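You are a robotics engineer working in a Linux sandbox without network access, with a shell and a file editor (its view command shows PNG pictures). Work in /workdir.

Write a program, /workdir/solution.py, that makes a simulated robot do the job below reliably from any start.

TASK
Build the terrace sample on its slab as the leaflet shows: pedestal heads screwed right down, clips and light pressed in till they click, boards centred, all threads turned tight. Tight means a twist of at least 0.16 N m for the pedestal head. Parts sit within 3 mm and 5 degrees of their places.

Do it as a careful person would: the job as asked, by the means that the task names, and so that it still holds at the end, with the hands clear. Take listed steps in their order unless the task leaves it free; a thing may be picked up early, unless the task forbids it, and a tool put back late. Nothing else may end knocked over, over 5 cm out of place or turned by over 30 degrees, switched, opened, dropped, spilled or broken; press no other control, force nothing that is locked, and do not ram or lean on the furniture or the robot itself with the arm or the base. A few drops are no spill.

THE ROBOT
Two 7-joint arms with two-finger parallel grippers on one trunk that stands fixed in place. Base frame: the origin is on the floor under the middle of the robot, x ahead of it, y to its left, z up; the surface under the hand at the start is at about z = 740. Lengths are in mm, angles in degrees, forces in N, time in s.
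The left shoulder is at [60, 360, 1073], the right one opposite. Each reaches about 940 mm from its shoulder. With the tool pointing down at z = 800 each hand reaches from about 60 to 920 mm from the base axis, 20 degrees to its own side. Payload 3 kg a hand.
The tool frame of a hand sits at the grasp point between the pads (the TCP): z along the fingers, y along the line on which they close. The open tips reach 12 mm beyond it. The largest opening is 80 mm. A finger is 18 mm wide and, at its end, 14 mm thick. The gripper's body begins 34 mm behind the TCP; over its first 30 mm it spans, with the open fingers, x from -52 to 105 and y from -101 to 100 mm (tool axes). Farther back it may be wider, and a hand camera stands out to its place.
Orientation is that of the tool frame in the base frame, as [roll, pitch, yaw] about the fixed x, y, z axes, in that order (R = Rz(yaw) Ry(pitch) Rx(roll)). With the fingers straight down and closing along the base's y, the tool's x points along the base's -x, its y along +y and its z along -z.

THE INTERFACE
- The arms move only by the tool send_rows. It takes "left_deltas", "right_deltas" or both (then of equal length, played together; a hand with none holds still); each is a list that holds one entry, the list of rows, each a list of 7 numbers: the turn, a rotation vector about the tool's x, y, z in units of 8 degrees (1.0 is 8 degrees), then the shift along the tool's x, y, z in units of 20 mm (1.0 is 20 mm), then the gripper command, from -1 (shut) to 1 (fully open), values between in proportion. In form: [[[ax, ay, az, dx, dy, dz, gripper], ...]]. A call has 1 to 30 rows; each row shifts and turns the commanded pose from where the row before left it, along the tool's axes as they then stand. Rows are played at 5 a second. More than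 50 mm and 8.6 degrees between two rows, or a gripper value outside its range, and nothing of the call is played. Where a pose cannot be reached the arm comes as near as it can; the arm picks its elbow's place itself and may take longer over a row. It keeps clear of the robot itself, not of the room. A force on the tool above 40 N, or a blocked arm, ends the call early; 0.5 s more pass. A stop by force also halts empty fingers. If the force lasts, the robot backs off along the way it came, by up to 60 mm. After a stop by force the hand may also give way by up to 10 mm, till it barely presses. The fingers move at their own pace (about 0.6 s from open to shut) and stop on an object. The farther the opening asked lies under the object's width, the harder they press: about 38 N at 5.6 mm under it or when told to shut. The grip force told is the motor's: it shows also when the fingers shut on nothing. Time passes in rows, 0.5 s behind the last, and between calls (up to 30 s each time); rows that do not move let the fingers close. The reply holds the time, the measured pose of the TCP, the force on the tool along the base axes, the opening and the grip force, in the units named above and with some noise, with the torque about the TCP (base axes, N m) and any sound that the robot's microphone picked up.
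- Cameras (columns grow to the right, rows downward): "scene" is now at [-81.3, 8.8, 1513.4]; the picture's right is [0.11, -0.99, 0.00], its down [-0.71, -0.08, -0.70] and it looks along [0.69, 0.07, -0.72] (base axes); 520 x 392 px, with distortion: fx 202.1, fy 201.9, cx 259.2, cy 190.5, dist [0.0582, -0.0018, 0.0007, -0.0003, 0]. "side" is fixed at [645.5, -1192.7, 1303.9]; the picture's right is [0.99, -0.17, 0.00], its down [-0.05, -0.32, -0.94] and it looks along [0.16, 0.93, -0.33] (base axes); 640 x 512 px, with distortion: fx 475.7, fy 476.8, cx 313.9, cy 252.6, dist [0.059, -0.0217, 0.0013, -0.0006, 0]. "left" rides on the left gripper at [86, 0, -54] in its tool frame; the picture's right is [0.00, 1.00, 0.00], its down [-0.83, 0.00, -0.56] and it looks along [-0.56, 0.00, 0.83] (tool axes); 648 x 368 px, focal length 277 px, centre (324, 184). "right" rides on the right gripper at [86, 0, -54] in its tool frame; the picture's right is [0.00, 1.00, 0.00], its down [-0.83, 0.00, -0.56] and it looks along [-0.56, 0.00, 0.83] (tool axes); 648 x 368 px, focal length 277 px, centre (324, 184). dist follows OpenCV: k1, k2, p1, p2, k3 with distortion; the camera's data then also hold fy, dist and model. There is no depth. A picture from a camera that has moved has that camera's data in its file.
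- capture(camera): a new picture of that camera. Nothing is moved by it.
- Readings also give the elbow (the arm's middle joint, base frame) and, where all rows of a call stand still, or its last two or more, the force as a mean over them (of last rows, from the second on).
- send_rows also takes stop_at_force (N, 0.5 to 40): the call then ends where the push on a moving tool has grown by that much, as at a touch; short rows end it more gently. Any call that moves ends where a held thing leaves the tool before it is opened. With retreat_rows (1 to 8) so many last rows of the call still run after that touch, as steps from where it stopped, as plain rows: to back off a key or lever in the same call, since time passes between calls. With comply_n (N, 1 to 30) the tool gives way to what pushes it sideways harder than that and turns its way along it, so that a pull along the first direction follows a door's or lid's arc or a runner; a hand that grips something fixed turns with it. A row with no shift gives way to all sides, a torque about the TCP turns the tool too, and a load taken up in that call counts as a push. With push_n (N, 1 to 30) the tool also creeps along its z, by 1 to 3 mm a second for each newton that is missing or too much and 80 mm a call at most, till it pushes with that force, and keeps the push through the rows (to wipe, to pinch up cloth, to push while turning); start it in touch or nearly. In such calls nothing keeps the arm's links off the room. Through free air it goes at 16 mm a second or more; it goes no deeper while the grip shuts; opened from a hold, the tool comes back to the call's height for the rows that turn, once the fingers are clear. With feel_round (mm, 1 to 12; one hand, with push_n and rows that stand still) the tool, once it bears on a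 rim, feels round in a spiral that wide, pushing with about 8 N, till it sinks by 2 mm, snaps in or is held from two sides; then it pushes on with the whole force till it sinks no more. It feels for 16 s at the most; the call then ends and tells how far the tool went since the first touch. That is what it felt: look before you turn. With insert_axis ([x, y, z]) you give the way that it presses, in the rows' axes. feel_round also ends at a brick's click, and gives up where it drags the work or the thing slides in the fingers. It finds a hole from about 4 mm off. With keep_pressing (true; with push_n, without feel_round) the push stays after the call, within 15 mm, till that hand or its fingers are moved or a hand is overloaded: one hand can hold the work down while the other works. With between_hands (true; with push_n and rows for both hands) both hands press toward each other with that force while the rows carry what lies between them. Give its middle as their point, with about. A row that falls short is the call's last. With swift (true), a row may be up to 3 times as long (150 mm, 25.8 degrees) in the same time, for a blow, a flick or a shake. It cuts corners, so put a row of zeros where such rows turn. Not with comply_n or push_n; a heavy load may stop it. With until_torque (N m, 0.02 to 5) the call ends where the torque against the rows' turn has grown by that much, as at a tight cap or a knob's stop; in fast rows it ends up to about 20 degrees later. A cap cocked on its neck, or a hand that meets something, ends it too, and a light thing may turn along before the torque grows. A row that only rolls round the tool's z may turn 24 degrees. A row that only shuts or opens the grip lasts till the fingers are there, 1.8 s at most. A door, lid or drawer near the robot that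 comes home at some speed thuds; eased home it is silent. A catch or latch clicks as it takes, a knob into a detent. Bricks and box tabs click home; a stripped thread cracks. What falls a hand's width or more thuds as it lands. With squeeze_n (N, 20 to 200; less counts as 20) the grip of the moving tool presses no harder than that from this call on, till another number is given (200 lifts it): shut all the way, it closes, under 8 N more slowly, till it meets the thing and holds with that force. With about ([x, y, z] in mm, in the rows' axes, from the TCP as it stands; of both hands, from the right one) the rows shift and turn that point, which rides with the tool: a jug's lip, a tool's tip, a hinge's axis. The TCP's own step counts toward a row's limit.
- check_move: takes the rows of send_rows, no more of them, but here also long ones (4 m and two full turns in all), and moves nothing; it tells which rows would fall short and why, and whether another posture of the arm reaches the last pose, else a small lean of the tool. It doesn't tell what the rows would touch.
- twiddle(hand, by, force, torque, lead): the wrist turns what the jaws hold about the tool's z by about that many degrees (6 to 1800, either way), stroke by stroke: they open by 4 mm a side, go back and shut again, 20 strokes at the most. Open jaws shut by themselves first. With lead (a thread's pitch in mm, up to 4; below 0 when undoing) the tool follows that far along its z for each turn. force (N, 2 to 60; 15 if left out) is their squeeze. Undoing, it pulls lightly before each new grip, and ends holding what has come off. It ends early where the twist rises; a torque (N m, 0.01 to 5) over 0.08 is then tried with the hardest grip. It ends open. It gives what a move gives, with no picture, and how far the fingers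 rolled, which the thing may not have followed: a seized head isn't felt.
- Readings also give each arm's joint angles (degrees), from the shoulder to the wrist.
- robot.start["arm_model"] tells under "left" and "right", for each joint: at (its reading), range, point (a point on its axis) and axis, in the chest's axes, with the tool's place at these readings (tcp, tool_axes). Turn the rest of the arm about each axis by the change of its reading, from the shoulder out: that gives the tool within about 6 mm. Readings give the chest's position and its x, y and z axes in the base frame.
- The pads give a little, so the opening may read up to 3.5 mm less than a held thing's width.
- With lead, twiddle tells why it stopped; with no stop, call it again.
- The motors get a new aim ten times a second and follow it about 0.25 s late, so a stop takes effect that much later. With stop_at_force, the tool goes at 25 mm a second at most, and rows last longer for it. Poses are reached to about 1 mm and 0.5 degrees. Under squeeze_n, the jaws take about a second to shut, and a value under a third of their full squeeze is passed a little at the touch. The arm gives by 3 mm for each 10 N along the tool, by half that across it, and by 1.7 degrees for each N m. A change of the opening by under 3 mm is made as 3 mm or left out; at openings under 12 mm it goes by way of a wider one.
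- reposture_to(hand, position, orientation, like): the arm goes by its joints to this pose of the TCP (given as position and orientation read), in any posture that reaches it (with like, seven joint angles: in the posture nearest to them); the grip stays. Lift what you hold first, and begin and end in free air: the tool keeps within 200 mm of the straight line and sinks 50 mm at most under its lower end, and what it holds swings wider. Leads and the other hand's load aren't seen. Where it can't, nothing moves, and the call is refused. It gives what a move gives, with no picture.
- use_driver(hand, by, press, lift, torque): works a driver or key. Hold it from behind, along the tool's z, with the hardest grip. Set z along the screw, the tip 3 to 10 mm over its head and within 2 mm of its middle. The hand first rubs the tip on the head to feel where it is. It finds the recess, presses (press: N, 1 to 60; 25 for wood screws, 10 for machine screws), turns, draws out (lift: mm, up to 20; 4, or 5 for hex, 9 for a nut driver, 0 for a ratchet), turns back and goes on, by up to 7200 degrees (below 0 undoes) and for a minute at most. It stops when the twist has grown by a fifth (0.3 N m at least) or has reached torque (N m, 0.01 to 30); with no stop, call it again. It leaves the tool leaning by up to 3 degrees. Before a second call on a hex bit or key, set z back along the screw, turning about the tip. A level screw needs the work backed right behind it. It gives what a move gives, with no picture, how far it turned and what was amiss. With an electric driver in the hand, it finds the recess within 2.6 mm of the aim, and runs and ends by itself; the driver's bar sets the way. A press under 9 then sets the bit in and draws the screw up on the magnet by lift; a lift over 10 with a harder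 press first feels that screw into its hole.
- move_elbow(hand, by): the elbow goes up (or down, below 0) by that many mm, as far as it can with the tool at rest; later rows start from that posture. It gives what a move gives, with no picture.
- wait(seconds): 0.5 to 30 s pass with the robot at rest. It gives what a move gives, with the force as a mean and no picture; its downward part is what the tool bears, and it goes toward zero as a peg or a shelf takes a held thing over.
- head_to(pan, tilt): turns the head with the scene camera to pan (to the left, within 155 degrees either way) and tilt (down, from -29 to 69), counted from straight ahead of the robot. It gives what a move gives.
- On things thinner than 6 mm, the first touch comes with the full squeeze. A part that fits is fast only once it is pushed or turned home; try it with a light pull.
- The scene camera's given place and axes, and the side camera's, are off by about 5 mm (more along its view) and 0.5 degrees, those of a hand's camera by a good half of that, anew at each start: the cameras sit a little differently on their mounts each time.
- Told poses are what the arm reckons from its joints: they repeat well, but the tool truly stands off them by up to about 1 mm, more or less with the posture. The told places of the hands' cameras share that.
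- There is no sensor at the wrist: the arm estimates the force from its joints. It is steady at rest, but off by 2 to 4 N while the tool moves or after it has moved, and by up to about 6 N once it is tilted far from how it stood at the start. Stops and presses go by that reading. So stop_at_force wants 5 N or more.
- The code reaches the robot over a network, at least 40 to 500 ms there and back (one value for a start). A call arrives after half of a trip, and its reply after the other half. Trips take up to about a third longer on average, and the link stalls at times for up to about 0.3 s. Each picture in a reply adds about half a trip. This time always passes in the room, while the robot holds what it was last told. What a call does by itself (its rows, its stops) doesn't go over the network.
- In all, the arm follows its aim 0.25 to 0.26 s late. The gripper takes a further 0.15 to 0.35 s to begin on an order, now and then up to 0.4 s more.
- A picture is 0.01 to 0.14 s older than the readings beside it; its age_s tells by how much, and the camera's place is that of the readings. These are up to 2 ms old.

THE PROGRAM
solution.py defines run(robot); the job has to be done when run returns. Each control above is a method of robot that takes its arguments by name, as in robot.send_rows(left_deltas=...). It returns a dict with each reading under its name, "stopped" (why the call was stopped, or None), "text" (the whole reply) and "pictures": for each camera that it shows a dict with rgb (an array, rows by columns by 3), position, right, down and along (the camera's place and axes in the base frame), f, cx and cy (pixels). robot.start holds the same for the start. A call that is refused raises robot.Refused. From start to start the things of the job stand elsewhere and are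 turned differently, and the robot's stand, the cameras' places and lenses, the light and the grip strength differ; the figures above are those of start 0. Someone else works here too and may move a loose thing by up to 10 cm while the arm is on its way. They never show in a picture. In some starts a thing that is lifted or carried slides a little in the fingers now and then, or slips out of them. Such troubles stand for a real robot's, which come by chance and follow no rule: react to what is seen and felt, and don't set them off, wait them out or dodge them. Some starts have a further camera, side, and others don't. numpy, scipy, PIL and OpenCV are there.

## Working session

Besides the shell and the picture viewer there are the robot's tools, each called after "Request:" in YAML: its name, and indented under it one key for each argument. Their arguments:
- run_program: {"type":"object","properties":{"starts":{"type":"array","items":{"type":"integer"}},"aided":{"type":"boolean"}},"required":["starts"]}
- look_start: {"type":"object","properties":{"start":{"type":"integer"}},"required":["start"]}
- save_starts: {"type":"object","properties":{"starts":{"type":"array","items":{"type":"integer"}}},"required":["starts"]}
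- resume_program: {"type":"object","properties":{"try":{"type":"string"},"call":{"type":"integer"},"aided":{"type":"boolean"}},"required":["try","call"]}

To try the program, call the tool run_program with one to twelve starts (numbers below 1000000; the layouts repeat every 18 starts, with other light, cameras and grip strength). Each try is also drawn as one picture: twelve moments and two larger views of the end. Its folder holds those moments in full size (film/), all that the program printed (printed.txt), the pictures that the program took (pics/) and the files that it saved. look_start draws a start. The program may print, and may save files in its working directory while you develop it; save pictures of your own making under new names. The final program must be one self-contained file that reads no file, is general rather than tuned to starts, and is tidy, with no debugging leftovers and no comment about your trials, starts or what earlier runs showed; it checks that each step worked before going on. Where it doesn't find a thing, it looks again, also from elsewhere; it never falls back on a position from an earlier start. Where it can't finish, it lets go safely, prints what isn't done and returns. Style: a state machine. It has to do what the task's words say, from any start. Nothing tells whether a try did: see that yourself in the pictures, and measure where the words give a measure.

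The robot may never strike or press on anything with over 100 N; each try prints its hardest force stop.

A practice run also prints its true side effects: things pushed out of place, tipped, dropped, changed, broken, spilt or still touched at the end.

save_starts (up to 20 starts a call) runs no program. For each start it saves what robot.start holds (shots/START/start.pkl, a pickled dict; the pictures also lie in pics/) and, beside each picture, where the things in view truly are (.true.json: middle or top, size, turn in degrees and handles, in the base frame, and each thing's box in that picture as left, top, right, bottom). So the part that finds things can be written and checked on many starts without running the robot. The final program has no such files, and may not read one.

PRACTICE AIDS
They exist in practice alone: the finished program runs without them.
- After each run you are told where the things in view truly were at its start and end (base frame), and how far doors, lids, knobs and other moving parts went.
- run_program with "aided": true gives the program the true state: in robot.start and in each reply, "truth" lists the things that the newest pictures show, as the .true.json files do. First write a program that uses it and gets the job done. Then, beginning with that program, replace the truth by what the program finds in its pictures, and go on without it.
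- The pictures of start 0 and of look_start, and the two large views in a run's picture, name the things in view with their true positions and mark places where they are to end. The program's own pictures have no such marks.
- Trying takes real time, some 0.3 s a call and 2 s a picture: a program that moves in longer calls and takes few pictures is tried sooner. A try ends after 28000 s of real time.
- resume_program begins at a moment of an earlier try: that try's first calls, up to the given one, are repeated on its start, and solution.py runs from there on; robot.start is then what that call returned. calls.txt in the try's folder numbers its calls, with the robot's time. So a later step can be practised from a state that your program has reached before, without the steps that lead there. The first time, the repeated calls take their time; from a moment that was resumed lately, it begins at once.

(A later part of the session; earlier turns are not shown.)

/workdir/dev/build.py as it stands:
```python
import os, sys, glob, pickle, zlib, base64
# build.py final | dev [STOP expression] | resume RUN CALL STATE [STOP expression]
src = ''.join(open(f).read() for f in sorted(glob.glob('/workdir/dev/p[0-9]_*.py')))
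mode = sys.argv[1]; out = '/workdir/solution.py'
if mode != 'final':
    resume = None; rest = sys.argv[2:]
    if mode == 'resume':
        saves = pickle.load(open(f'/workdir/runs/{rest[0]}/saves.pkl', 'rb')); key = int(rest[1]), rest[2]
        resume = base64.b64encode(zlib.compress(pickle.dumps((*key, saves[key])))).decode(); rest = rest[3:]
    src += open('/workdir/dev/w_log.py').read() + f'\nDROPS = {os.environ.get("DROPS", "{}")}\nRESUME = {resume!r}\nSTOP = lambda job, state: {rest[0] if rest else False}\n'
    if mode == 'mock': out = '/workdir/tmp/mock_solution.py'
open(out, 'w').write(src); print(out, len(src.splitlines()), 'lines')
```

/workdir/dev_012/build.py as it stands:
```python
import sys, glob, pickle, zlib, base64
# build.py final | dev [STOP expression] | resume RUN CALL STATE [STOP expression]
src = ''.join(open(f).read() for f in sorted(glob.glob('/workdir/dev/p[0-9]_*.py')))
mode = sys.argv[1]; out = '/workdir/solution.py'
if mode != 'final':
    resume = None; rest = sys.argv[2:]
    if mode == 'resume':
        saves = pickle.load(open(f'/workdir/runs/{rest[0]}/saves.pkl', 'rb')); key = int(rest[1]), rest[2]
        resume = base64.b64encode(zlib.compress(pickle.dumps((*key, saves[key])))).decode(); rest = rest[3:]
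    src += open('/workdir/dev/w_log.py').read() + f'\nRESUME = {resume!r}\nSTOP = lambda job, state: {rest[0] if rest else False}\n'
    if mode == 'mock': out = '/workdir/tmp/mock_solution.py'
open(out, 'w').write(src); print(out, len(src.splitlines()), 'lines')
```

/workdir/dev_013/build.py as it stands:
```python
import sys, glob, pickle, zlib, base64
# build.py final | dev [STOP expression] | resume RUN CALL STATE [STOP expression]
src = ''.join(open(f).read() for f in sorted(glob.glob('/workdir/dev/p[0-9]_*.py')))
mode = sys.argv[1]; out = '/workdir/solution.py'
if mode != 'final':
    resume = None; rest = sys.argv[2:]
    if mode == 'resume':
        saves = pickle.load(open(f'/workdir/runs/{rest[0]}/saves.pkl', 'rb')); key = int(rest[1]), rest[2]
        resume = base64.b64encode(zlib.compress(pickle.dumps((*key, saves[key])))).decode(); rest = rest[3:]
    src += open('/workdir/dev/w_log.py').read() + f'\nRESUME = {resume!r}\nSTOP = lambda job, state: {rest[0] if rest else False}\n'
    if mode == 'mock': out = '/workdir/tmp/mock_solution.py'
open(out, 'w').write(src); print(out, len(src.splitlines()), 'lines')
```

```bash
cd /workdir && cat dev/p1_geometry.py dev/p2_parts.py
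```

```text
import itertools
import math
from dataclasses import dataclass
from enum import Enum, auto
from functools import cached_property

import cv2
import numpy as np
from scipy.spatial.transform import Rotation

# ---------------------------------------------------------------- poses (4 x 4 matrices; mm and degrees)

UP = np.array([0.0, 0.0, 1.0])
DOWN = np.diag([-1.0, 1.0, -1.0])      # fingers straight down, camera on the robot's side


def pose(p=(0, 0, 0), axes=None):
    T = np.eye(4)
    T[:3, 3] = p
    if axes is not None:
        T[:3, :3] = axes
    return T


def shift(x=0.0, y=0.0, z=0.0):
    return pose((x, y, z))


def turn(axis, degrees):
    """Rotation matrix about 'x', 'y', 'z' or a vector."""
    axis = np.eye(3)["xyz".index(axis)] if isinstance(axis, str) else unit(axis)
    return Rotation.from_rotvec(axis * degrees, degrees=True).as_matrix()


def spin(axis, degrees):
    return pose(axes=turn(axis, degrees))


def twist(x):
    """The pose of a shift x[:3] and a rotation vector x[3:]."""
    return pose(x[:3], Rotation.from_rotvec(np.array(x[3:], float), degrees=True).as_matrix())


def rotation_vector(axes):
    return Rotation.from_matrix(axes).as_rotvec(degrees=True)


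def inverse(T):
    return pose(-T[:3, :3].T @ T[:3, 3], T[:3, :3].T)


def apply(T, points):
    return np.asarray(points, float) @ T[:3, :3].T + T[:3, 3]


def norm(v):
    return float(np.linalg.norm(v))


def unit(v):
    return np.asarray(v, float) / max(norm(v), 1e-9)


def wrap(degrees, period=360.0):
    return (degrees + period / 2) % period - period / 2


def heading(v):
    return math.degrees(math.atan2(v[1], v[0]))


def tilt(T):
    """The angle between a part's own z and the vertical."""
    return math.degrees(math.acos(np.clip(T[2, 2], -1, 1)))


def flat(x, y, z, yaw=0.0):
    return pose((x, y, z), turn("z", yaw))


# ---------------------------------------------------------------- shapes (own frame: z up from the underside, x lengthwise)

@dataclass(frozen=True, eq=False)
class Solid:
    """A convex piece, as points on its skin. Its outline is sought by its colour; with none it only hides things."""
    points: np.ndarray
    colour: str = None
    mark: bool = False      # its top face serves to spot the part

    @cached_property
    def top(self):
        return self.points[:, 2].max()


def lathe(colour, *profile, at=(0, 0), mark=False):
    """A round piece from (radius, height) pairs."""
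    angles = np.linspace(0, 2 * np.pi, 40, endpoint=False)
    radius, top = profile[-1]
    rings = [np.column_stack([at[0] + r * np.cos(angles), at[1] + r * np.sin(angles), np.full(40, z)])
             for r, z in (*profile, (radius / 2, top))]
    return Solid(np.vstack(rings), colour, mark)


def block(colour, xs, ys, zs, mark=False):
    grids = [np.linspace(low, high, math.ceil(abs(high - low) / 6) + 1) for low, high in (xs, ys)]
    return Solid(np.stack(np.meshgrid(*grids, zs), -1).reshape(-1, 3), colour, mark)


@dataclass(frozen=True)
class Hold:
    """A way to hold a part: the fingertips' height over its underside, the tool's lean, and how little it is liked."""
    height: float
    roll: float = 0.0
    pitch: float = 0.0
    cost: float = 0.0
    depth: float = 5.0      # how far the fingers reach past the part's upright axis

    @property
    def axes(self):
        return turn("x", self.roll) @ turn("y", self.pitch) @ DOWN

    def tool(self, opening):
        corners = [(x, y * (opening / 2 + FINGER), TIP) for x in (-9, 9) for y in (-1, 1)]
        lowest = (np.array(corners) @ self.axes.T)[:, 2].min()
        return pose((*((self.depth - TIP) * self.axes[:2, 2]), self.height - lowest), self.axes)


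class CrossHold(Hold):
    """A hold for a round part that has fallen over. Its height is where the fingers cross the part's axis."""

    def tool(self, opening):
        return pose(self.height * UP + (self.depth - TIP) * self.axes[:, 2], self.axes)


def leaning(height, *pitches):
    return [Hold(height, 0, side * pitch, pitch) for pitch in pitches for side in ((1, -1) if pitch else (1,))]


def crosswise(height, depth, *pitches, rolls=(0,)):
    return [CrossHold(height, roll, side * pitch, pitch / 2 + abs(roll), depth)
            for pitch in pitches for roll in rolls for side in (1, -1)]


@dataclass(frozen=True, eq=False)
class Kind:
    name: str
    solids: list
    period: float           # the turn that maps it onto itself; 0 if it is round
    width: float = 0.0      # between the jaws
    opening: float = 0.0    # of the jaws as they come down round it
    holds: list = ()
    entry: float = 0.0      # how far over its place it first meets what guides it
    rest: float = 0.0       # how far over its place it may come to rest by itself
    drop: float = 0.0       # from how high it may be let go where the fingers can't follow it down
    clicks: bool = False    # it has a stem that is pressed home
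    proof: float = 0.5      # the share of its outline that a picture has to show for it to count as seen
    spare_holds: list = ()  # further holds, for when it has fallen over
    tilts: tuple = ()       # at which it can then be laid down to be taken anew

    @cached_property
    def skin(self):
        return np.vstack([solid.points for solid in self.solids])

    @cached_property
    def size(self):
        """Half its length, half its width, and its height."""
        return self.skin.max(0)

    @property
    def colour(self):
        return next(solid.colour for solid in self.solids if solid.mark)

    @property
    def turns(self):
        return np.arange(0, 360, self.period or 15)


FINGER = 14.5       # a fingertip's thickness
TIP = 12.0          # how far the tips reach beyond the TCP
TABLE_Z = 740.0
TABLE_X = (500.0, 950.0)    # the part of the table that the hands can work on
SLAB_TOP, HOLDER_TOP = 15.0, 12.0
STUDS = [(88, 80), (88, -80), (-88, 80), (-88, -80)]
BOARD_SOLID = Solid(np.vstack([block(None, (-120, 120), (-width, width), zs).points
                               for width, zs in ((29, (0, 19.8)), (28, (20.8,)))]), "wood", mark=True)
BOARD_HOLDS = [Hold(8), Hold(13, cost=3), Hold(8, 0, 12, 15), Hold(8, 0, -12, 15)]

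SLAB = Kind("slab", period=360, solids=[
    block(None, (-135, 135), (-135, 135), (0, SLAB_TOP)),
    block("green", (-128.5, -111.5), (-32.5, 32.5), (SLAB_TOP + 0.1,), mark=True),
    *(lathe("dark", (38, 15), (38, 19), at=at, mark=True) for at in STUDS),
    *(lathe("dark", (20.5, 19), (20.5, 37.5), at=at) for at in STUDS),
    *(lathe("yellow", (14, 38), (14, 51), (12, 53), at=at) for at in STUDS)])
HOLDER = Kind("holder", period=180, solids=[block("tan", (-101, 101), (-42.5, 42.5), (0, HOLDER_TOP), mark=True)])
HEAD = Kind("head", period=0, width=50, opening=62, holds=leaning(12, 0, 12, 24), entry=16, rest=12, proof=0.62, solids=[
    lathe("dark", (20.5, 0), (20.5, 19.5)),
    lathe("dark", (25.8, 19.5), (25.8, 25.3), (24.8, 26.3), mark=True),
    lathe("dark", (4, 26.3), (4, 49), (1.5, 53))],
    spare_holds=crosswise(23, 5, 36, 48, 75, 105), tilts=(75,))
PAD = Kind("pad", period=0, width=39, opening=54, holds=leaning(1.5, 0, 10, 20), entry=27, rest=9, proof=0.75, solids=[
    lathe("red", (20.8, 0), (20.8, 8), mark=True)],
    spare_holds=crosswise(6, 5, 45))
JOIST = Kind("joist", period=180, width=36, opening=46, entry=19, rest=5, proof=0.62, solids=[
    block(None, (-102, 102), (-18, 18), (0, 24)),
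    *(block("strip", (-101, 101), (11 * side, 16 * side), (24.1,), mark=True) for side in (-1, 1)),
    *(lathe("hole", (4.7, 24.1), at=(x, 0)) for x in (-88, -66, 0, 66, 88))],
    # Leaning across the joist gains reach and keeps the gripper's body off the leaflet behind it.
    holds=[Hold(10, cost=45)] + [Hold(3, side * roll, pitch, roll + abs(pitch))
                                 for roll in (14, 19) for side in (1, -1) for pitch in (0, 12, -12)])
CLIP = Kind("clip", period=0, width=17, opening=30, holds=leaning(2, 0, 12, 24), entry=8, rest=2, clicks=True, solids=[
    lathe("blue", (2, -8), (4, -6), (4, -0.5)),
    lathe("blue", (8.9, 0), (8.9, 10), (7, 12), mark=True)],
    proof=0.8, tilts=(90, 112),
    spare_holds=(crosswise(5.5, 1.5, 50) + crosswise(5, 5, 90) + crosswise(3, 1.5, 140)
                 + crosswise(3, 4, 70, 90, 110, rolls=(-60, -30, 30, 60, 90))))
BOARD = Kind("board", period=180, width=57.6, opening=63.5, holds=BOARD_HOLDS, entry=12, drop=9.5, solids=[BOARD_SOLID])
DRILLED = Kind("drilled board", period=180, width=57.6, opening=63.5, holds=BOARD_HOLDS, entry=12, drop=9.5, solids=[
    BOARD_SOLID, lathe("hole", (8.5, 20.9))])
BORE = Kind("bore", period=0, solids=DRILLED.solids[1:])
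LIGHT = Kind("light", period=0, width=30.5, opening=45, holds=leaning(1.5, 0, 12, 24), entry=12, rest=2, clicks=True,
             solids=[lathe(None, (8, -12), (8, -0.5)),
                     lathe(None, (16.5, 0), (16.5, 8)),
                     lathe("steel", (16.5, 8), (14, 10.7)),
                     lathe("lens", (12.15, 10.8), mark=True)],
             spare_holds=crosswise(7, 5, 45) + crosswise(4, 5, 70) + crosswise(1, 1.5, 130), tilts=(55, 100))
TOUCH_POINT = Kind("touch point", period=0, solids=[], holds=leaning(2, 0, 15, 25, 35, 45))
LOOSE_KINDS = (HOLDER, HEAD, PAD, JOIST, BOARD, DRILLED, CLIP, LIGHT)


FINGER_BOXES = slice(8)


def gripper_boxes(opening):
    """The gripper in its tool frame, as (x, y, z) ranges; the fingers come first."""
    inner = opening / 2
    fingers = [((-10, 10), sorted((side * (inner + near), side * (inner + far))), zs) for side in (-1, 1)
               for near, far, zs in ((0, FINGER, (-5, TIP)), (3, 17.5, (-9, -5)), (4, 21, (-14, -9)), (7, 27, (-34, -14)))]
    body = [((-24, 24), (-102, 102), (-64, -34)), ((-34, 34), (-102, 102), (-120, -64)),
            ((-52, -22), (-17, 17), (-80, -42)), ((22, 108), (-10, 10), (-120, -62)), ((76, 108), (-16, 16), (-76, -41))]
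    return np.array(fingers + body, float)


class Part:
    """A thing in the room. Its pose is kept relative to what bears it (the slab, a hand), if anything does."""

    def __init__(self, kind, place):
        self.kind, self.bearer, self.local = kind, None, place
        self.misses = []        # the holds with which it couldn't be taken or placed

    @property
    def pose(self):
        return self.local if self.bearer is None else self.bearer.pose @ self.local

    @pose.setter
    def pose(self, place):
        self.local = place if self.bearer is None else inverse(self.bearer.pose) @ place

    @property
    def at(self):
        return self.pose[:3, 3]

    def pass_to(self, bearer):
        place = self.pose
        self.bearer = bearer
        self.pose = place

    @property
    def skin(self):
        return apply(self.pose, self.kind.skin)

    @property
    def middle(self):
        return apply(self.pose, (0, 0, self.kind.size[2] / 2))

    @property
    def fallen(self):
        return tilt(self.pose) > 2.5

    def covers(self, points, margin=0.0):
        """Which of the points lie straight over or under the part, if it is upright."""
        x, y = abs(apply(inverse(self.pose), points)[..., :2]).T
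        length, width = self.kind.size[:2] + margin
        return (x < length) & (y < width) if self.kind.period else np.hypot(x, y) < length


@dataclass(eq=False)
class Seat:
    """A place of the sample, given relative to the slab or to the part in another seat."""
    kind: Kind
    local: np.ndarray
    on: "Seat" = None
    part: Part = None


def leaflet_steps():
    """The sample's seats in the leaflet's order. The middle board comes last, as its neighbours hinder the fingers."""
    heads = [Seat(HEAD, flat(x, y, 37.7)) for x, y in STUDS]
    pads = [Seat(PAD, shift(z=26.1), head) for head in heads]
    joists = [Seat(JOIST, flat(0, y, 71.7)) for y in (80, -80)]
    clips = [Seat(CLIP, shift(x, 0, 24), joist) for joist in joists for x in (66, 0, -66)]
    boards = [Seat(kind, flat(x, 0, 95.7, 90)) for kind, x in ((BOARD, 66), (BOARD, -66), (DRILLED, 0))]
    return heads + pads + joists + clips + boards + [Seat(LIGHT, shift(z=20.8), boards[-1])]
```

```bash
cd /workdir && cat dev/p3_vision.py
```

```text
# ---------------------------------------------------------------- seeing

CAMERA = np.array([86.0, 0.0, -54.0])       # a hand camera's place and line of sight in the tool frame
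SIGHT = np.array([-0.5613, 0.0, 0.8277])

# For each colour: the mix of red, green and blue that drops across its outline, and the least drop that counts.
CONTRAST = {"dark": ((-1 / 3, -1 / 3, -1 / 3), 0.10), "strip": ((-1 / 3, -1 / 3, -1 / 3), 0.08),
            "hole": ((1 / 3, 1 / 3, 1 / 3), 0.06), "lens": ((1 / 3, 1 / 3, 1 / 3), 0.08),
            "red": ((0.93, -1.07, -0.07), 0.08), "blue": ((-0.57, -0.57, 0.93), 0.10), "yellow": ((0, 1, -1), 0.15),
            "green": ((-1, 1, 0), 0.07), "wood": ((0.9, -0.1, -1.1), 0.05), "tan": ((1, 0, -1), 0.08),
            "steel": ((-1, 0, 1), 0.06)}
# Red less green and green less blue, over the brightness.
HUES = {"grey": (0, 0), "red": (0.85, 0.1), "blue": (-0.33, -0.7), "yellow": (0.18, 0.68), "green": (-0.35, 0.03),
        "wood": (0.27, 0.19), "tan": (0.15, 0.26)}
UNDECIDED = 0.4     # what a hidden pixel counts for


class Shot:
    """A picture from a hand's camera, scaled so that the table is white."""

    def __init__(self, picture, mount=np.eye(4)):
        rgb = picture["rgb"].astype(np.float32)
        light = rgb.mean(2)
        grey = np.ptp(rgb, axis=2) < 0.28 * light
        grey &= light >= np.median(light[grey])
        self.rgb = rgb / np.median(rgb[grey], axis=0)
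        axes = np.column_stack([picture["right"], picture["down"], picture["along"]])
        self.told = pose(picture["position"], Rotation.from_matrix(axes).as_matrix())
        self.camera = self.told @ mount
        self.focus, self.centre = picture["f"], np.array([picture["cx"], picture["cy"]]) - 0.5
        self.fingers = []       # the hand's own fingers, which hide things
        self.contrasts = {}

    def pixels(self, points):
        """Where points given in the camera's frame appear."""
        return self.centre + self.focus * points[..., :2] / np.maximum(points[..., 2:], 1.0)

    def contrast(self, colour):
        if colour not in self.contrasts:
            self.contrasts[colour] = self.rgb @ np.float32(CONTRAST[colour][0])
        return self.contrasts[colour]

    def mask(self, colour):
        """How much each pixel looks like that colour, from 0 to 1."""
        rgb = cv2.GaussianBlur(self.rgb, (0, 0), 0.7)
        light = rgb.mean(2)
        hue = -np.diff(rgb, axis=2) / (light[..., None] + 0.1)
        nearest = np.argmin([((hue - centre) ** 2).sum(2) for centre in HUES.values()], axis=0)
        named = {name: nearest == index for index, name in enumerate(HUES)}
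        if colour == "strip":
            around = cv2.morphologyEx(light, cv2.MORPH_CLOSE, np.ones((11, 11)))
            return np.float32(np.clip((0.86 - light / (around + 0.05)) / 0.25, 0, 1) * named["grey"])
        if colour == "lens":
            around = cv2.morphologyEx(light, cv2.MORPH_OPEN, np.ones((41, 41)))
            return np.float32((light > 1.2 * around) & (light > 0.75) & named["grey"])
        if colour == "dark":
            return np.float32(np.clip((0.68 - light) / 0.2, 0, 1) * named["grey"])
        return np.float32(named[colour])


def spot(shot, kind, level):
    """Likely poses of parts of a kind that lie flat at that height, the likeliest first."""
    grain, corner, size = 2.0, np.array([380.0, -660.0]), (350, 660)
    marks = [solid for solid in kind.solids if solid.mark]
    ground = np.stack(np.meshgrid(*(corner[k] + grain * np.arange(size[k]) for k in (0, 1)), indexing="ij"), -1)
    half = int(max(np.linalg.norm(solid.points[:, :2], axis=1).max() for solid in marks) / grain) + 6

    def draw(canvas, points, value):
        cv2.fillConvexPoly(canvas, cv2.convexHull(np.int32(16 * points[:, ::-1])), value, shift=4)

    plans = {}
    for solid in marks:
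        if solid.colour not in plans:
            heights = np.full((*size, 1), level + solid.top)
            where = np.float32(shot.pixels(apply(inverse(shot.camera), np.dstack([ground, heights]))))
            plans[solid.colour] = cv2.remap(shot.mask(solid.colour), where[..., 0], where[..., 1], cv2.INTER_LINEAR)
    yaws = np.arange(-kind.period / 2, kind.period / 2, 3.0) if kind.period else [0.0]
    best, best_yaw = np.zeros(size, np.float32), np.zeros(size)
    for yaw in yaws:
        score = 0
        for colour, plan in plans.items():
            inside = np.zeros((2 * half + 1, 2 * half + 1), np.float32)
            for solid in marks:
                if solid.colour == colour:
                    draw(inside, (solid.points @ turn("z", yaw).T)[:, :2] / grain + half, 1)
            around = cv2.dilate(inside, np.ones((9, 9))) - inside
            score += cv2.filter2D(plan, -1, inside / inside.sum() - 0.6 * around / around.sum()) / len(plans)
        best_yaw[score > best] = yaw
        best = np.maximum(best, score)
    found = []
    while best.max() > 0.35 and len(found) < 14:
        index = np.unravel_index(best.argmax(), size)
        found.append(flat(*ground[index], level, best_yaw[index]))
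        draw(best, (apply(found[-1], 1.3 * np.vstack([m.points for m in marks]))[:, :2] - corner) / grain, 0)
    return found


def outline(shot, points):
    """Evenly spaced points on the outline of a convex piece (camera frame), with their pixels and outward normals."""
    pixels = shot.pixels(points)
    hull = cv2.convexHull(np.float32(pixels), returnPoints=False)[:, 0]
    hull = np.append(hull, hull[0])
    sides = np.diff(pixels[hull], axis=0)
    lengths = np.linalg.norm(sides, axis=1) + 1e-9
    ends = np.append(0, np.cumsum(lengths))
    steps = np.linspace(0, ends[-1], int(np.clip(ends[-1] / 3.5, 12, 1200)), endpoint=False)
    side = np.searchsorted(ends, steps, "right") - 1
    share = ((steps - ends[side]) / lengths[side])[:, None]
    first, second = points[hull[side]], points[hull[side + 1]]
    share = share * first[:, 2:] / (share * first[:, 2:] + (1 - share) * second[:, 2:])
    samples = first + share * (second - first)
    return samples, shot.pixels(samples), sides[side, ::-1] * (1, -1) / lengths[side, None]


def visible_outlines(shot, camera, sought, others):
    """The outlines of the sought parts that nothing hides, as (colour, points in the base frame, pixels, normals)."""
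    pieces = []
    for index, (solids, place) in enumerate(sought + others + shot.fingers):
        eye = apply(inverse(place), camera[:3, 3])[2]
        pieces += [(place[2, 3] + abs(eye) - abs(eye - solid.top), apply(place, solid.points), solid.colour,
                    index < len(sought)) for solid in solids]
    pieces = [piece[1:] for piece in sorted(pieces, key=lambda piece: piece[0])]
    height, width = shot.rgb.shape[:2]
    front = np.full((height, width), -1, np.int16)
    drawn, to_camera = [], inverse(camera)
    for index, (points, colour, wanted) in enumerate(pieces):
        points = apply(to_camera, points)
        points = points[points[:, 2] > 20]
        if len(points) > 3:
            cv2.fillConvexPoly(front, cv2.convexHull(np.int32(16 * shot.pixels(points))), index, shift=4)
            if wanted and colour:
                drawn.append((index, colour, points))
    colours = np.array([colour or "" for _, colour, _ in pieces] + [""])
    for index, colour, points in drawn:
        samples, pixels, normals = outline(shot, points)
        keep = ((pixels > 5) & (pixels < (width - 6, height - 6))).all(1)
        samples, pixels, normals = samples[keep], pixels[keep], normals[keep]
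        inside, outside = (front[tuple(np.rint(pixels + step * normals).astype(int).T[::-1])] for step in (-1, 3))
        keep = (inside == index) & (outside < index) & (colours[outside] != colour)
        if keep.any():
            yield colour, apply(camera, samples[keep]), pixels[keep], normals[keep]


def find_edges(shot, colour, pixels, normals, reach):
    """The offsets along the normals to the strongest nearby edge of that colour, and where there is one."""
    image = shot.contrast(colour)
    steps = np.arange(-reach - 2, reach + 2.01, 0.5)
    profile = 0
    for aside in (-1, 0, 1):
        where = np.float32((pixels + aside * normals[:, ::-1] * (-1, 1))[:, None] + steps[:, None] * normals[:, None])
        profile += cv2.remap(image, where[..., 0], where[..., 1], cv2.INTER_LINEAR, borderMode=cv2.BORDER_REPLICATE) / 3
    smooth = (profile[:, :-2] + profile[:, 1:-1] + profile[:, 2:]) / 3
    drop = smooth[:, :-4] - smooth[:, 4:]
    if colour in ("hole", "lens"):
        drop = abs(drop)
    before, here, after, steps = drop[:, :-2], drop[:, 1:-1], drop[:, 2:], steps[4:-4]
    peaks = here * (here >= before) * (here > after)
    best = np.arange(len(pixels)), np.argmax(peaks * np.exp(-0.5 * (steps / (reach + 1)) ** 2), axis=1)
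    bend = np.minimum(before[best] - 2 * here[best] + after[best], -1e-6)
    return steps[best[1]] + 0.25 * (before[best] - after[best]) / bend, peaks[best] > CONTRAST[colour][1]


def match_outlines(shot, camera, sought, others, reach):
    """The visible outline points, the edge pixels found for them, their normals, and which of them have an edge."""
    rows = [np.zeros((0, 8))]
    for colour, points, pixels, normals in visible_outlines(shot, camera, sought, others):
        offsets, seen = find_edges(shot, colour, pixels, normals, max(2, round(reach)))
        rows.append(np.column_stack([points, pixels + (offsets * seen)[:, None] * normals, normals, seen]))
    points, edges, normals, seen = np.hsplit(np.vstack(rows), (3, 5, 7))
    return points, edges, normals, seen[:, 0] > 0


@dataclass
class Fit:
    kind: Kind
    pose: np.ndarray
    mount: np.ndarray           # the correction found for the camera's place
    expected: int               # how many outline points should show
    count: int = 0              # how many of them lie on an edge
    lengthwise: float = 0.0     # the share on an edge among those that fix the part along its length

    @property
    def share(self):
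        return self.count / max(self.expected, 1)

    @property
    def score(self):
        return self.share + self.lengthwise

    def support(self):
        """For choosing among poses: like the score, but it counts for less if little of the part would show."""
        return self.score * self.expected / (self.expected + 10)

    @property
    def good(self):
        return self.share > self.kind.proof and self.lengthwise > 0.35 and self.count >= 10

    @property
    def convincing(self):
        """Good enough to believe in a part that wasn't known to be there."""
        return self.good and self.score > (1.6 if self.kind is JOIST else 1.1) and (self.count > 60 or not self.kind.period)


def fit(shots, part, others, slack, reach=10, riders=(), mount_slack=(0,) * 6):
    """Move a part, with what rides on it, till its outlines lie on the pictures' edges.

    slack: how far it may be off along and about its own axes. mount_slack: the same for the camera on its hand.
    """
    start = part.pose
    members = [(member.kind.solids, inverse(start) @ member.pose) for member in (part, *riders)]
    others = [(other.kind.solids, other.pose) for other in others if other is not part and other not in riders]
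    slack = np.array([*slack, *mount_slack], float)
    free = np.eye(12)[slack > 0] * slack
    x = np.zeros(12)

    def misses(x):
        """How far each outline point lies from its edge, along the normal and along the outline."""
        gaps = np.vstack([shot.pixels(apply(inverse(shot.camera @ twist(x[6:])) @ start @ twist(x[:6]), points)) - edges
                          for shot, points, edges in matches])
        return (gaps * normals).sum(1), (gaps * normals[:, ::-1] * (-1, 1)).sum(1)

    for reach in (reach, 0.6 * reach, 0.35 * reach, 2, 2):
        place, matches, normals, seen = start @ twist(x[:6]), [], [], []
        sought = [(solids, place @ local) for solids, local in members]
        for shot in shots:
            points, edges, outward, found = match_outlines(shot, shot.camera @ twist(x[6:]), sought, others, reach)
            matches.append((shot, apply(inverse(place), points), edges))
            normals.append(outward)
            seen.append(found)
        normals, seen = np.vstack(normals), np.concatenate(seen)
        if seen.sum() < 6:
            return Fit(part.kind, start, np.eye(4), len(seen))
        for _ in range(2):
            miss = misses(x)[0]
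            slopes = np.column_stack([(misses(x + 1e-3 * step)[0] - miss) * 1e3 for step in free])
            weighted = slopes.T * seen * 150 / (seen.sum() + 50) / (1 + (miss / max(0.5, reach / 4)) ** 2)
            pull = x[slack > 0] / slack[slack > 0]
            x = x - np.linalg.solve(weighted @ slopes + np.eye(len(free)), weighted @ miss + pull) @ free
    on_edge = seen & (abs(misses(x)[0]) < 1.2)
    across, along = np.subtract(misses(x + np.eye(12)[0]), misses(x)) ** 2
    fixing = across / (across + along + 1e-9) > 0.3
    lengthwise = (on_edge & fixing).sum() / max(fixing.sum(), 4)
    return Fit(part.kind, start @ twist(x[:6]), twist(x[6:]), len(seen), int(on_edge.sum()), lengthwise)


def evidence(shot, colour, parts, table):
    """How much each pixel speaks for an unknown thing of that colour. Where known things may hide one, it is undecided."""
    alike, tall = np.zeros((2, *shot.rgb.shape[:2]), np.float32)
    for solids, place in [(part.kind.solids, part.pose) for part in parts] + shot.fingers:
        for solid in solids:
            points = apply(inverse(shot.camera) @ place, solid.points)
            if (points[:, 2] > 20).sum() > 3:
                hull = cv2.convexHull(np.int32(shot.pixels(points[points[:, 2] > 20])))
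                if place[2, 3] + solid.top > table + 30:
                    cv2.fillConvexPoly(tall, hull, UNDECIDED)
                if (solid.colour or "dark") == colour and (solid.colour or place[2, 3] > table + 30):
                    cv2.fillConvexPoly(alike, hull, 1 - UNDECIDED)
    values = np.maximum(shot.mask(colour) * (1 - cv2.dilate(alike, np.ones((7, 7)))), tall)
    return np.pad(cv2.GaussianBlur(values, (0, 0), 1.2), 1, constant_values=UNDECIDED)


def guess_poses(shots, maps, kind, around, reach):
    """Poses near a place, however tilted, in which a part fills out what the maps show; the likeliest first.

    Many random poses are each improved by random steps, which get smaller from round to round.
    """
    def cover(points):
        for shot, values in zip(shots, maps):
            pixels = np.rint(shot.pixels(apply(inverse(shot.camera), points))).astype(int) + 1
            yield values[pixels[..., 1].clip(0, values.shape[0] - 1), pixels[..., 0].clip(0, values.shape[1] - 1)]

    def in_range(points):
        near = (abs(points - around) < (reach, reach, 130)).all(-1)
        return near & (points[..., 0] > TABLE_X[0]) & (points[..., 0] < TABLE_X[1])

    chance, tries, steps = np.random.default_rng(0), 200, 10
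    model = np.vstack([solid.points for solid in kind.solids if solid.colour == kind.colour])
    centre, extent = model.mean(0), np.ptp(model, axis=0).clip(15)
    model = chance.choice(model, 80) - centre
    model = np.vstack([model, model * (1 + 12 / extent)])
    cloud = around + chance.uniform((-reach, -reach, 0), (reach, reach, 130), (200000, 3))
    odds = np.prod(list(cover(cloud)), axis=0, dtype=float) ** 3 * in_range(cloud) + 1e-12
    middles = chance.choice(cloud, tries, p=odds / odds.sum())
    steepest = 180 if kind.tilts else 45 if kind.period else 90
    turns = Rotation.from_euler("ZYZ", chance.uniform(0, (360, steepest, 360), (tries, 3)), degrees=True).as_matrix()
    for spread in np.geomspace(1, 0.06, 24):
        moves = chance.normal(size=(2, tries, steps, 3)) * spread * chance.random((2, tries, steps, 1))
        moves[:, :, 0] = 0
        middles = middles[:, None] + (moves[0] * extent / 2) @ turns.transpose(0, 2, 1)
        turns = turns[:, None] @ Rotation.from_rotvec(moves[1].reshape(-1, 3)).as_matrix().reshape(tries, steps, 3, 3)
        points = middles[:, :, None] + model @ turns.transpose(0, 1, 3, 2)
        inner, outer = np.mean(list(cover(points)), axis=0).reshape(tries, steps, 2, -1).mean(3).transpose(2, 0, 1)
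        sunk = (around[2] - points[:, :, :80, 2].min(2)).clip(0)
        barred = ~in_range(middles) | (turns[..., 2, 2] < math.cos(math.radians(steepest)))
        scores = inner - 0.5 * outer - 0.02 * sunk - barred
        best = np.arange(tries), scores.argmax(1)
        middles, turns, scores = middles[best], turns[best], scores[best]
    found = []
    for index in np.argsort(-scores):
        place = pose(middles[index], turns[index]) @ pose(-centre)
        if scores[index] > 0.25 and all(norm((place - other)[:3, 2:] * (20, 1)) > 12 for other in found):
            found.append(place)
    return found
```

```bash
cd /workdir && cat dev/p4_arms.py; cat dev/w_log.py; cat dev/ls.sh; cat tmp/mockall.txt
```

```text
# ---------------------------------------------------------------- arms

WRIST_BEHIND, WRIST_ASIDE = 207.0, 88.0     # the wrist's centre, from the TCP
WRIST_REACH = 713.0                         # how far from the shoulder that centre can be
WRIST_SWING = 145.0                         # how far the last joint may turn either way from the middle of its range
STEEPEST = 52.0                             # how far the tool may lean
TOUCH = 7.0                                 # N: the force at which a guarded move ends


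class Trouble(Exception):
    """Something didn't go as the present step needs it to."""


class Link:
    """The robot, with its newest readings."""

    def __init__(self, robot):
        self.robot, self.reading = robot, robot.start
        self.snaps = 0      # how many clicks were heard

    def send(self, **arguments):
        try:
            self.reading = self.robot.send_rows(**arguments)
        except self.robot.Refused as refusal:
            raise Trouble(f"a move was refused: {refusal}")
        self.snaps += any(line.startswith("heard") and ("snap" in line or "click" in line)
                          for line in self.reading["text"].splitlines())
        return self.reading["stopped"]

    def wait(self, seconds):
        self.reading = self.robot.wait(seconds=seconds)


class Arm:
    """One arm with its gripper and camera. `aim` is the pose last commanded, `pose` the one measured."""

    def __init__(self, link, side):
        self.link, self.side = link, side
        start = link.reading
        self.sign = 1 if side == "left" else -1
        self.shoulder = np.add(start["chest position"], start["arm_model"][side]["point"][0])
        self.aim, self.opening = self.pose, self.width
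        self.camera_seat = inverse(self.pose) @ Shot(start["pictures"][side]).told
        self.mount = np.eye(4)      # the camera's true place relative to its told one
        self.load = None
        self.free_force = np.zeros(3)       # the force read before the last approach

    def read(self, name):
        return np.array(self.link.reading[f"{self.side}_{name}"], float)

    @property
    def pose(self):
        return pose(self.read("position"), Rotation.from_euler("xyz", self.read("orientation"), degrees=True).as_matrix())

    @property
    def width(self):
        return float(self.read("width"))

    @property
    def holds_load(self):
        return self.load is not None and self.width > self.load.kind.width / 2

    def bearing(self, point):
        return heading(np.asarray(point)[:2] - self.shoulder[:2])

    def middle_yaw(self, point):
        """The tool's yaw at which the last joint stands in the middle of its range."""
        return self.bearing(point) - 45 * self.sign

    def angles(self, tool):
        """The tool's yaw, counted so that the last joint can follow it, and its lean as a rotation vector."""
        axis = np.cross(-UP, tool[:3, 2])
        lean = unit(axis) * math.degrees(math.atan2(norm(axis), -tool[2, 2]))
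        yaw = heading(twist([0, 0, 0, *-lean])[:3, :3] @ tool[:3, 1]) - 90
        middle = self.middle_yaw(tool[:3, 3])
        return middle + wrap(yaw - middle), lean

    def swing(self, tool):
        return self.angles(tool)[0] - self.middle_yaw(tool[:3, 3])

    def spare_reach(self, tool):
        """By how many mm the pose lies within the arm's reach."""
        if abs(self.swing(tool)) > WRIST_SWING:
            return -math.inf
        x, y, z = apply(inverse(tool), self.shoulder)
        return WRIST_REACH - math.hypot(math.hypot(x, y) - WRIST_ASIDE, z + WRIST_BEHIND)

    def line(self, start, goal, step):
        """Poses along the straight way between two poses, a row apart."""
        (yaw, lean), (goal_yaw, goal_lean) = self.angles(start), self.angles(goal)
        way = goal[:3, 3] - start[:3, 3]
        rows = max(1, math.ceil(max(norm(way) / step, (abs(goal_yaw - yaw) + norm(goal_lean - lean)) / 8.4)))
        return [twist([*(start[:3, 3] + t * way), *(lean + t * (goal_lean - lean))])
                @ pose(axes=turn("z", yaw + t * (goal_yaw - yaw)) @ DOWN) for t in np.arange(1, rows + 1) / rows]

    def rows(self, poses):
        """The rows that lead through these poses; the aim moves on to the last."""
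        rows = []
        for goal in poses:
            step = inverse(self.aim) @ goal
            rows.append([*rotation_vector(step[:3, :3]) / 8, *step[:3, 3] / 20, min(1.0, self.opening / 40 - 1)])
            self.aim = goal
        return [np.round(rows, 6).tolist()]

    def play(self, poses, **options):
        """Go through the poses. Tells whether the force or torque named in the options ended the move."""
        for first in range(0, len(poses), 30):
            way = unit((poses[-1] - [self.aim, *poses][-2])[:3, 3])
            stopped = self.link.send(**{f"{self.side}_deltas": self.rows(poses[first:first + 30])}, **options)
            if stopped and "row's line" in stopped:
                self.aim = pose(way * (way @ (self.pose - self.aim)[:3, 3])) @ self.aim
            elif stopped or "out of reach" in self.link.reading["text"]:
                self.aim = self.pose
            if self.load and not self.holds_load:
                raise Trouble(f"the {self.load.kind.name} left the fingers")
            if stopped and "asked" in stopped:
                return True
            if stopped:
                raise Trouble(f"the {self.side} arm was stopped: {stopped}")
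        return False

    def move(self, *goals, step=45.0, rest=0, **options):
        """Go straight from goal to goal, with a pause at each corner."""
        poses = [self.aim]
        for goal in goals:
            if not np.allclose(goal, poses[-1], atol=0.02):
                poses += self.line(poses[-1], goal, step) + [goal]
        return self.play(poses[1:-1] + [goals[-1]] * rest, **options)

    def approach(self, near, goal, step):
        """Go to near, and feel on to the goal, less what the hand lags sideways. Tells whether it met something."""
        for _ in range(3):
            self.move(near, step=25, rest=1)
            lag = (near - self.pose)[:3, 3]
            if norm(lag) < 2.5 and norm(rotation_vector((inverse(self.pose) @ near)[:3, :3])) < 1.2:
                break
            self.aim = self.pose
        else:
            raise Trouble(f"the {self.side} hand doesn't get to its place")
        self.free_force = self.read("force")
        way = unit((goal - near)[:3, 3])
        aside = pose(0.8 * (lag - way * (lag @ way)))
        return self.play(self.line(aside @ near, aside @ goal, step), stop_at_force=TOUCH)

    def wriggle(self):
        """Lead the load round in a small circle, turning it to and fro, so that it slips off a rim that it stands on."""
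        load, aim = self.aim @ self.load.local, shift(z=-1) @ self.aim
        angles = np.radians(np.arange(0, 450, 45))
        self.play([load @ flat(1.5 * math.cos(angle), 1.5 * math.sin(angle), 0, 1.2 * math.cos(angle)) @ inverse(load) @ aim
                   for angle in angles] + [aim])

    def roll(self, degrees, advance=0.0, **options):
        """Turn about the tool's z, and advance along it meanwhile."""
        rows = max(1, math.ceil(abs(degrees) / 22.5))
        return self.play([self.aim @ pose((0, 0, share * advance), turn("z", share * degrees))
                          for share in np.arange(1, rows + 1) / rows], **options)

    def grip(self, opening, squeeze=200):
        self.opening = opening
        self.play([self.aim], squeeze_n=squeeze)

    def shoot(self, picture=None):
        shot = Shot(picture or self.link.robot.capture(camera=self.side)["pictures"][self.side], self.mount)
        fingers = [block(None, xs, ys, -zs) for xs, ys, zs in gripper_boxes(self.width)[FINGER_BOXES]]
        shot.fingers = [(fingers, shot.told @ inverse(self.camera_seat) @ pose(axes=DOWN))]
        return shot

    def view(self, point, distance, axes):
        """The pose from which the camera looks at a point, leaning outward as far as the reach asks for, or None."""
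        outward = turn("z", self.bearing(point)) @ (0, -1, 0)
        for lean in range(0, 40, 5):
            leaning_axes = turn(outward, lean) @ axes
            tool = pose(point - leaning_axes @ (CAMERA + distance * SIGHT), leaning_axes)
            if self.spare_reach(tool) > 0:
                return tool
        return None

    def facing(self, point, yaw=0.0, lean=0.0):
        """Tool axes with the camera on the shoulder's side of the point (or turned by yaw), leaning outward."""
        return turn("z", self.bearing(point)) @ turn("y", -lean) @ turn("z", yaw) @ DOWN


# ================= dev wrapper =================
import sys, io, pickle, time, traceback, base64, zlib, os
np.set_printoptions(precision=1, suppress=True, linewidth=220)
KINDS = {k.name: k for k in (SLAB, BORE, *LOOSE_KINDS)}
TRUE_NAME = {'slab': 'pedestal slab', 'head': 'pedestal head', 'pad': 'joist pad', 'joist': 'aluminium joist', 'clip': 'board clip',
             'board': 'reeded teak', 'drilled board': 'drilled teak', 'light': 'light', 'holder': 'holder'}
DEV = dict(calls=0, truth=[], shots=0, state=None, job=None, rec=[])


class Spy:
    def __init__(self, robot):
        self._r = robot; self.start = robot.start; self.Refused = robot.Refused

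    def send_rows(self, **k):
        DEV['calls'] += 1
        job = DEV['job']; key = job.seats.index(job.seat) if job and job.seat else None
        if DEV['state'] == 'CARRY' and DROPS.get(key):
            side = next(n for n in k if n.endswith('deltas')); rows = k[side][0]; n = max(2, min(len(rows), round(DROPS[key].pop(0) * len(rows))))
            rows = [row[:6] + [min(1, job.plan.part.kind.opening / 40 - 0.9) if i >= n - 3 else row[6]] for i, row in enumerate(rows[:n])]
            r = self._r.send_rows(**{side: [rows]}); DEV['calls'] += 1
            r = self._r.send_rows(**{side: [[[0, 0, 0, 0, 0, 0, -1]] * 4]}); r['stopped'] = 'practice drop'
            print('    ! practice drop at', r[side[:-6] + 'position']); return r
        r = self._r.send_rows(**k)
        extra = [l[:110] for l in r['text'].split('\n') if not l.startswith(('left_', 'right_', 'chest', 'head p', 'clock', 'left joints', 'right joints', 'stops so far'))]
        for side in ('left', 'right'):
            if side + '_deltas' in k:
                LOG2.write(f"  {DEV['calls']} {DEV['state']} t{r['clock']} {side[0]} n{len(k[side+'_deltas'][0])} {r[side+'_position']} {r[side+'_orientation']} F{r[side+'_force']} Tz{r[side+'_wrist_torque'][2]} w{r[side+'_width']} {extra or ''}\n")
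        if extra and not all('asked' in e or 'snap' in e for e in extra): print('    !', DEV['calls'], extra)
        return r

    def wait(self, **k):
        DEV['calls'] += 1
        return self._r.wait(**k)

    def capture(self, camera):
        DEV['calls'] += 1
        r = self._r.capture(camera=camera)
        DEV['truth'] = r.get('truth', [])
        job = DEV['job']; pic = dict(r['pictures'][camera]); pic['rgb'] = cv2.imencode('.png', pic['rgb'])[1].tobytes()
        arm = job.arms[camera == 'right']
        DEV['rec'].append(dict(call=DEV['calls'], state=DEV['state'], side=camera, pic=pic, truth=DEV['truth'], mount=arm.mount, width=arm.width, tool=arm.pose,
                               seat=job.seats.index(job.seat) if job.seat else None, table=job.world.table,
                               part=job.world.parts.index(job.plan.part) if job.plan and job.plan.part in job.world.parts else None,
                               parts=[(p.kind.name, p.pose, 'arm' if isinstance(p.bearer, Arm) else 'slab' if p.bearer else None) for p in job.world.parts]))
        return r


def versus(part):
    c = [t for t in DEV['truth'] if TRUE_NAME[part.kind.name] in t['name'] and ('holder' in t['name']) == (part.kind is HOLDER)]
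    if not c: return f'{part.kind.name} {part.at} (no truth)'
    s = part.skin; mid = (s.max(0) + s.min(0)) / 2
    t = min(c, key=lambda t: norm(t['centre'] - mid))
    yaw = f" dyaw {wrap(heading(part.pose[:, 0]) - t['yaw'], 90):.1f}" if part.kind.period else ''
    return f"{part.kind.name} {part.at} err {mid - t['centre']}{yaw} tilt {tilt(part.pose):.1f}/{t['tilt']}"


class Saver(pickle.Pickler):
    def persistent_id(self, o):
        if isinstance(o, Kind): return ('kind', o.name)
        if isinstance(o, Link): return ('link', '')
        if isinstance(o, Shot): return ('none', '')
        if isinstance(o, State): return ('state', o.name)
        if isinstance(o, type) and o.__name__ in ('Arm', 'World', 'Part', 'Seat', 'Plan', 'Hold', 'CrossHold'): return ('class', o.__name__)


def save_job(job):
    f = io.BytesIO(); Saver(f).dump({k: v for k, v in job.__dict__.items()}); return f.getvalue()


def load_job(job, data):
    class Loader(pickle.Unpickler):
        def persistent_load(self, pid):
            return {'kind': lambda n: KINDS[n], 'link': lambda n: job.link, 'none': lambda n: None, 'state': lambda n: State[n], 'class': lambda n: globals()[n]}[pid[0]](pid[1])
    job.__dict__.update(Loader(io.BytesIO(data)).load())


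_fit = fit
def fit(shots, part, others, slack, *a, **k):
    r = _fit(shots, part, others, slack, *a, **k)
    d = inverse(part.pose) @ r.pose
    LOG2.write(f"      fit {part.kind.name} at {part.at} moved {d[:3, 3]} {rotation_vector(d[:3, :3])} {r.count}/{r.expected}={r.share:.2f} L{r.lengthwise:.2f}\n")
    return r


def run(robot):
    global LOG2
    out = sys.stdout; sys.stdout = open('log.txt', 'w', buffering=1); LOG2 = open('log2.txt', 'w', buffering=1)
    saves = {}
    try:
        state = State.FIND_SLAB
        if RESUME:
            DEV['calls'], name, data = pickle.loads(zlib.decompress(base64.b64decode(RESUME)))
            job = Job.__new__(Job); job.lost = None; job.link = Link(Spy(robot)); load_job(job, data); job.world.slab_home = job.__dict__.get('slab_home', getattr(job.world, 'slab_home', None)); state = State[name]
        else:
            job = Job(Spy(robot))
        DEV['job'] = job
        while state is not State.DONE:
            DEV['state'] = state.name; c0 = time.process_time()
            saves[DEV['calls'], state.name] = save_job(job)
            if STOP(job, state): break
            LOG2.write(f'{state.name}\n'); n = DEV['calls']; shots = len(DEV['rec'])
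            new = job.step(state)
            line = f"[{n}] t{job.link.reading['clock']:.0f} {state.name}>{new.name} cpu{time.process_time() - c0:.1f}"
            p = job.plan
            if state is State.CHOOSE and p: line += f" seat{job.seats.index(job.seat)} {p.arm.side} {p.part.kind.name} {p.part.at} {p.hold} turn {p.turn} cost {p.cost:.0f} {f'RELAY {p.resting_place[:3, 3]} {tilt(p.resting_place):.0f}' if p.resting_place is not None else ''}"
            elif len(DEV['rec']) > shots:
                if state is State.FIND_FALLEN and job.lost: line += ' ' + versus(job.lost)
                elif p and state not in (State.SEARCH, State.DRAG): line += ' ' + versus(p.part)
                if p and p.arm.load: line += f' inhand {p.part.local[:3, 3]} {rotation_vector((p.part.local @ pose(axes=DOWN))[:3, :3])}'
                if job.world.slab and state is not State.SIGHT: line += ' | ' + versus(job.world.slab)
            if state in (State.LOWER, State.PRESS) and p and p.arm.load: line += f" off {p.part.at - job.goal[:3, 3]} F{p.arm.read('force')}"
            if state is State.GRASP: line += f' w{p.arm.width}'
            if state is State.CALIBRATE: line += ''.join(f' {a.side} {a.mount[:3, 3]} {np.round(rotation_vector(a.mount[:3, :3]) * 10)}' for a in job.arms)
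            if state in (State.SURVEY, State.SEARCH): line += ' ' + ' '.join(f'{q.kind.name}{np.int32(q.at)}' for q in job.world.parts if q.bearer is None)
            if state not in (State.RELEASE,): print(line)
            state = new
    except Exception:
        traceback.print_exc(file=sys.stdout)
    finally:
        sys.stdout.close(); sys.stdout = out; LOG2.close()
        pickle.dump(DEV['rec'], open('shots.pkl', 'wb')); pickle.dump(saves, open('saves.pkl', 'wb'))
        lines = open('log.txt').read().splitlines()
        print(len(lines), 'log lines; last:', lines[-1][:150]); print('\n'.join(l[:120] for l in lines if l[:1].isupper())[:600])
#!/bin/bash
# ls.sh RUN: the whole log, short
sed -E 's/ cpu[0-9.]+//; s/\| slab.*//; s/(Cross)?Hold\(height=([0-9.-]{1,4})[0-9]*, roll=([0-9.-]+), pitch=([0-9.-]+)[^)]*\)/H\2,\3,\4/; s/  +/ /g; s/stopped in row/row/; s/the commanded pose.*//; s/ t[0-9]+ / /; s/\[ /[/g' /workdir/runs/$1/log.txt | grep -vE ">RECOVER *$|^\[[0-9]+\] (RECOVER>|GRASP>CARRY|SCREW>CHECK|LOWER>RELEASE|CARRY>LOWER|PRESS>REL)" | cut -c1-150
```

```bash
cd /workdir && sleep 420; cat tmp/mockall.txt
```

```text
0: layout 0|147 log lines; last: [494] t879 PARK>DONE cpu0.1||
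4: layout 4|154 log lines; last: [513] t936 PARK>DONE cpu0.1||
11: layout 11|147 log lines; last: [497] t896 PARK>DONE cpu0.0||
5: layout 5|149 log lines; last: [501] t914 PARK>DONE cpu0.1||
```

```bash
cd /workdir && cp -r dev dev_021 && python3 dev/build.py dev
```

```text
/workdir/solution.py 1882 lines
```

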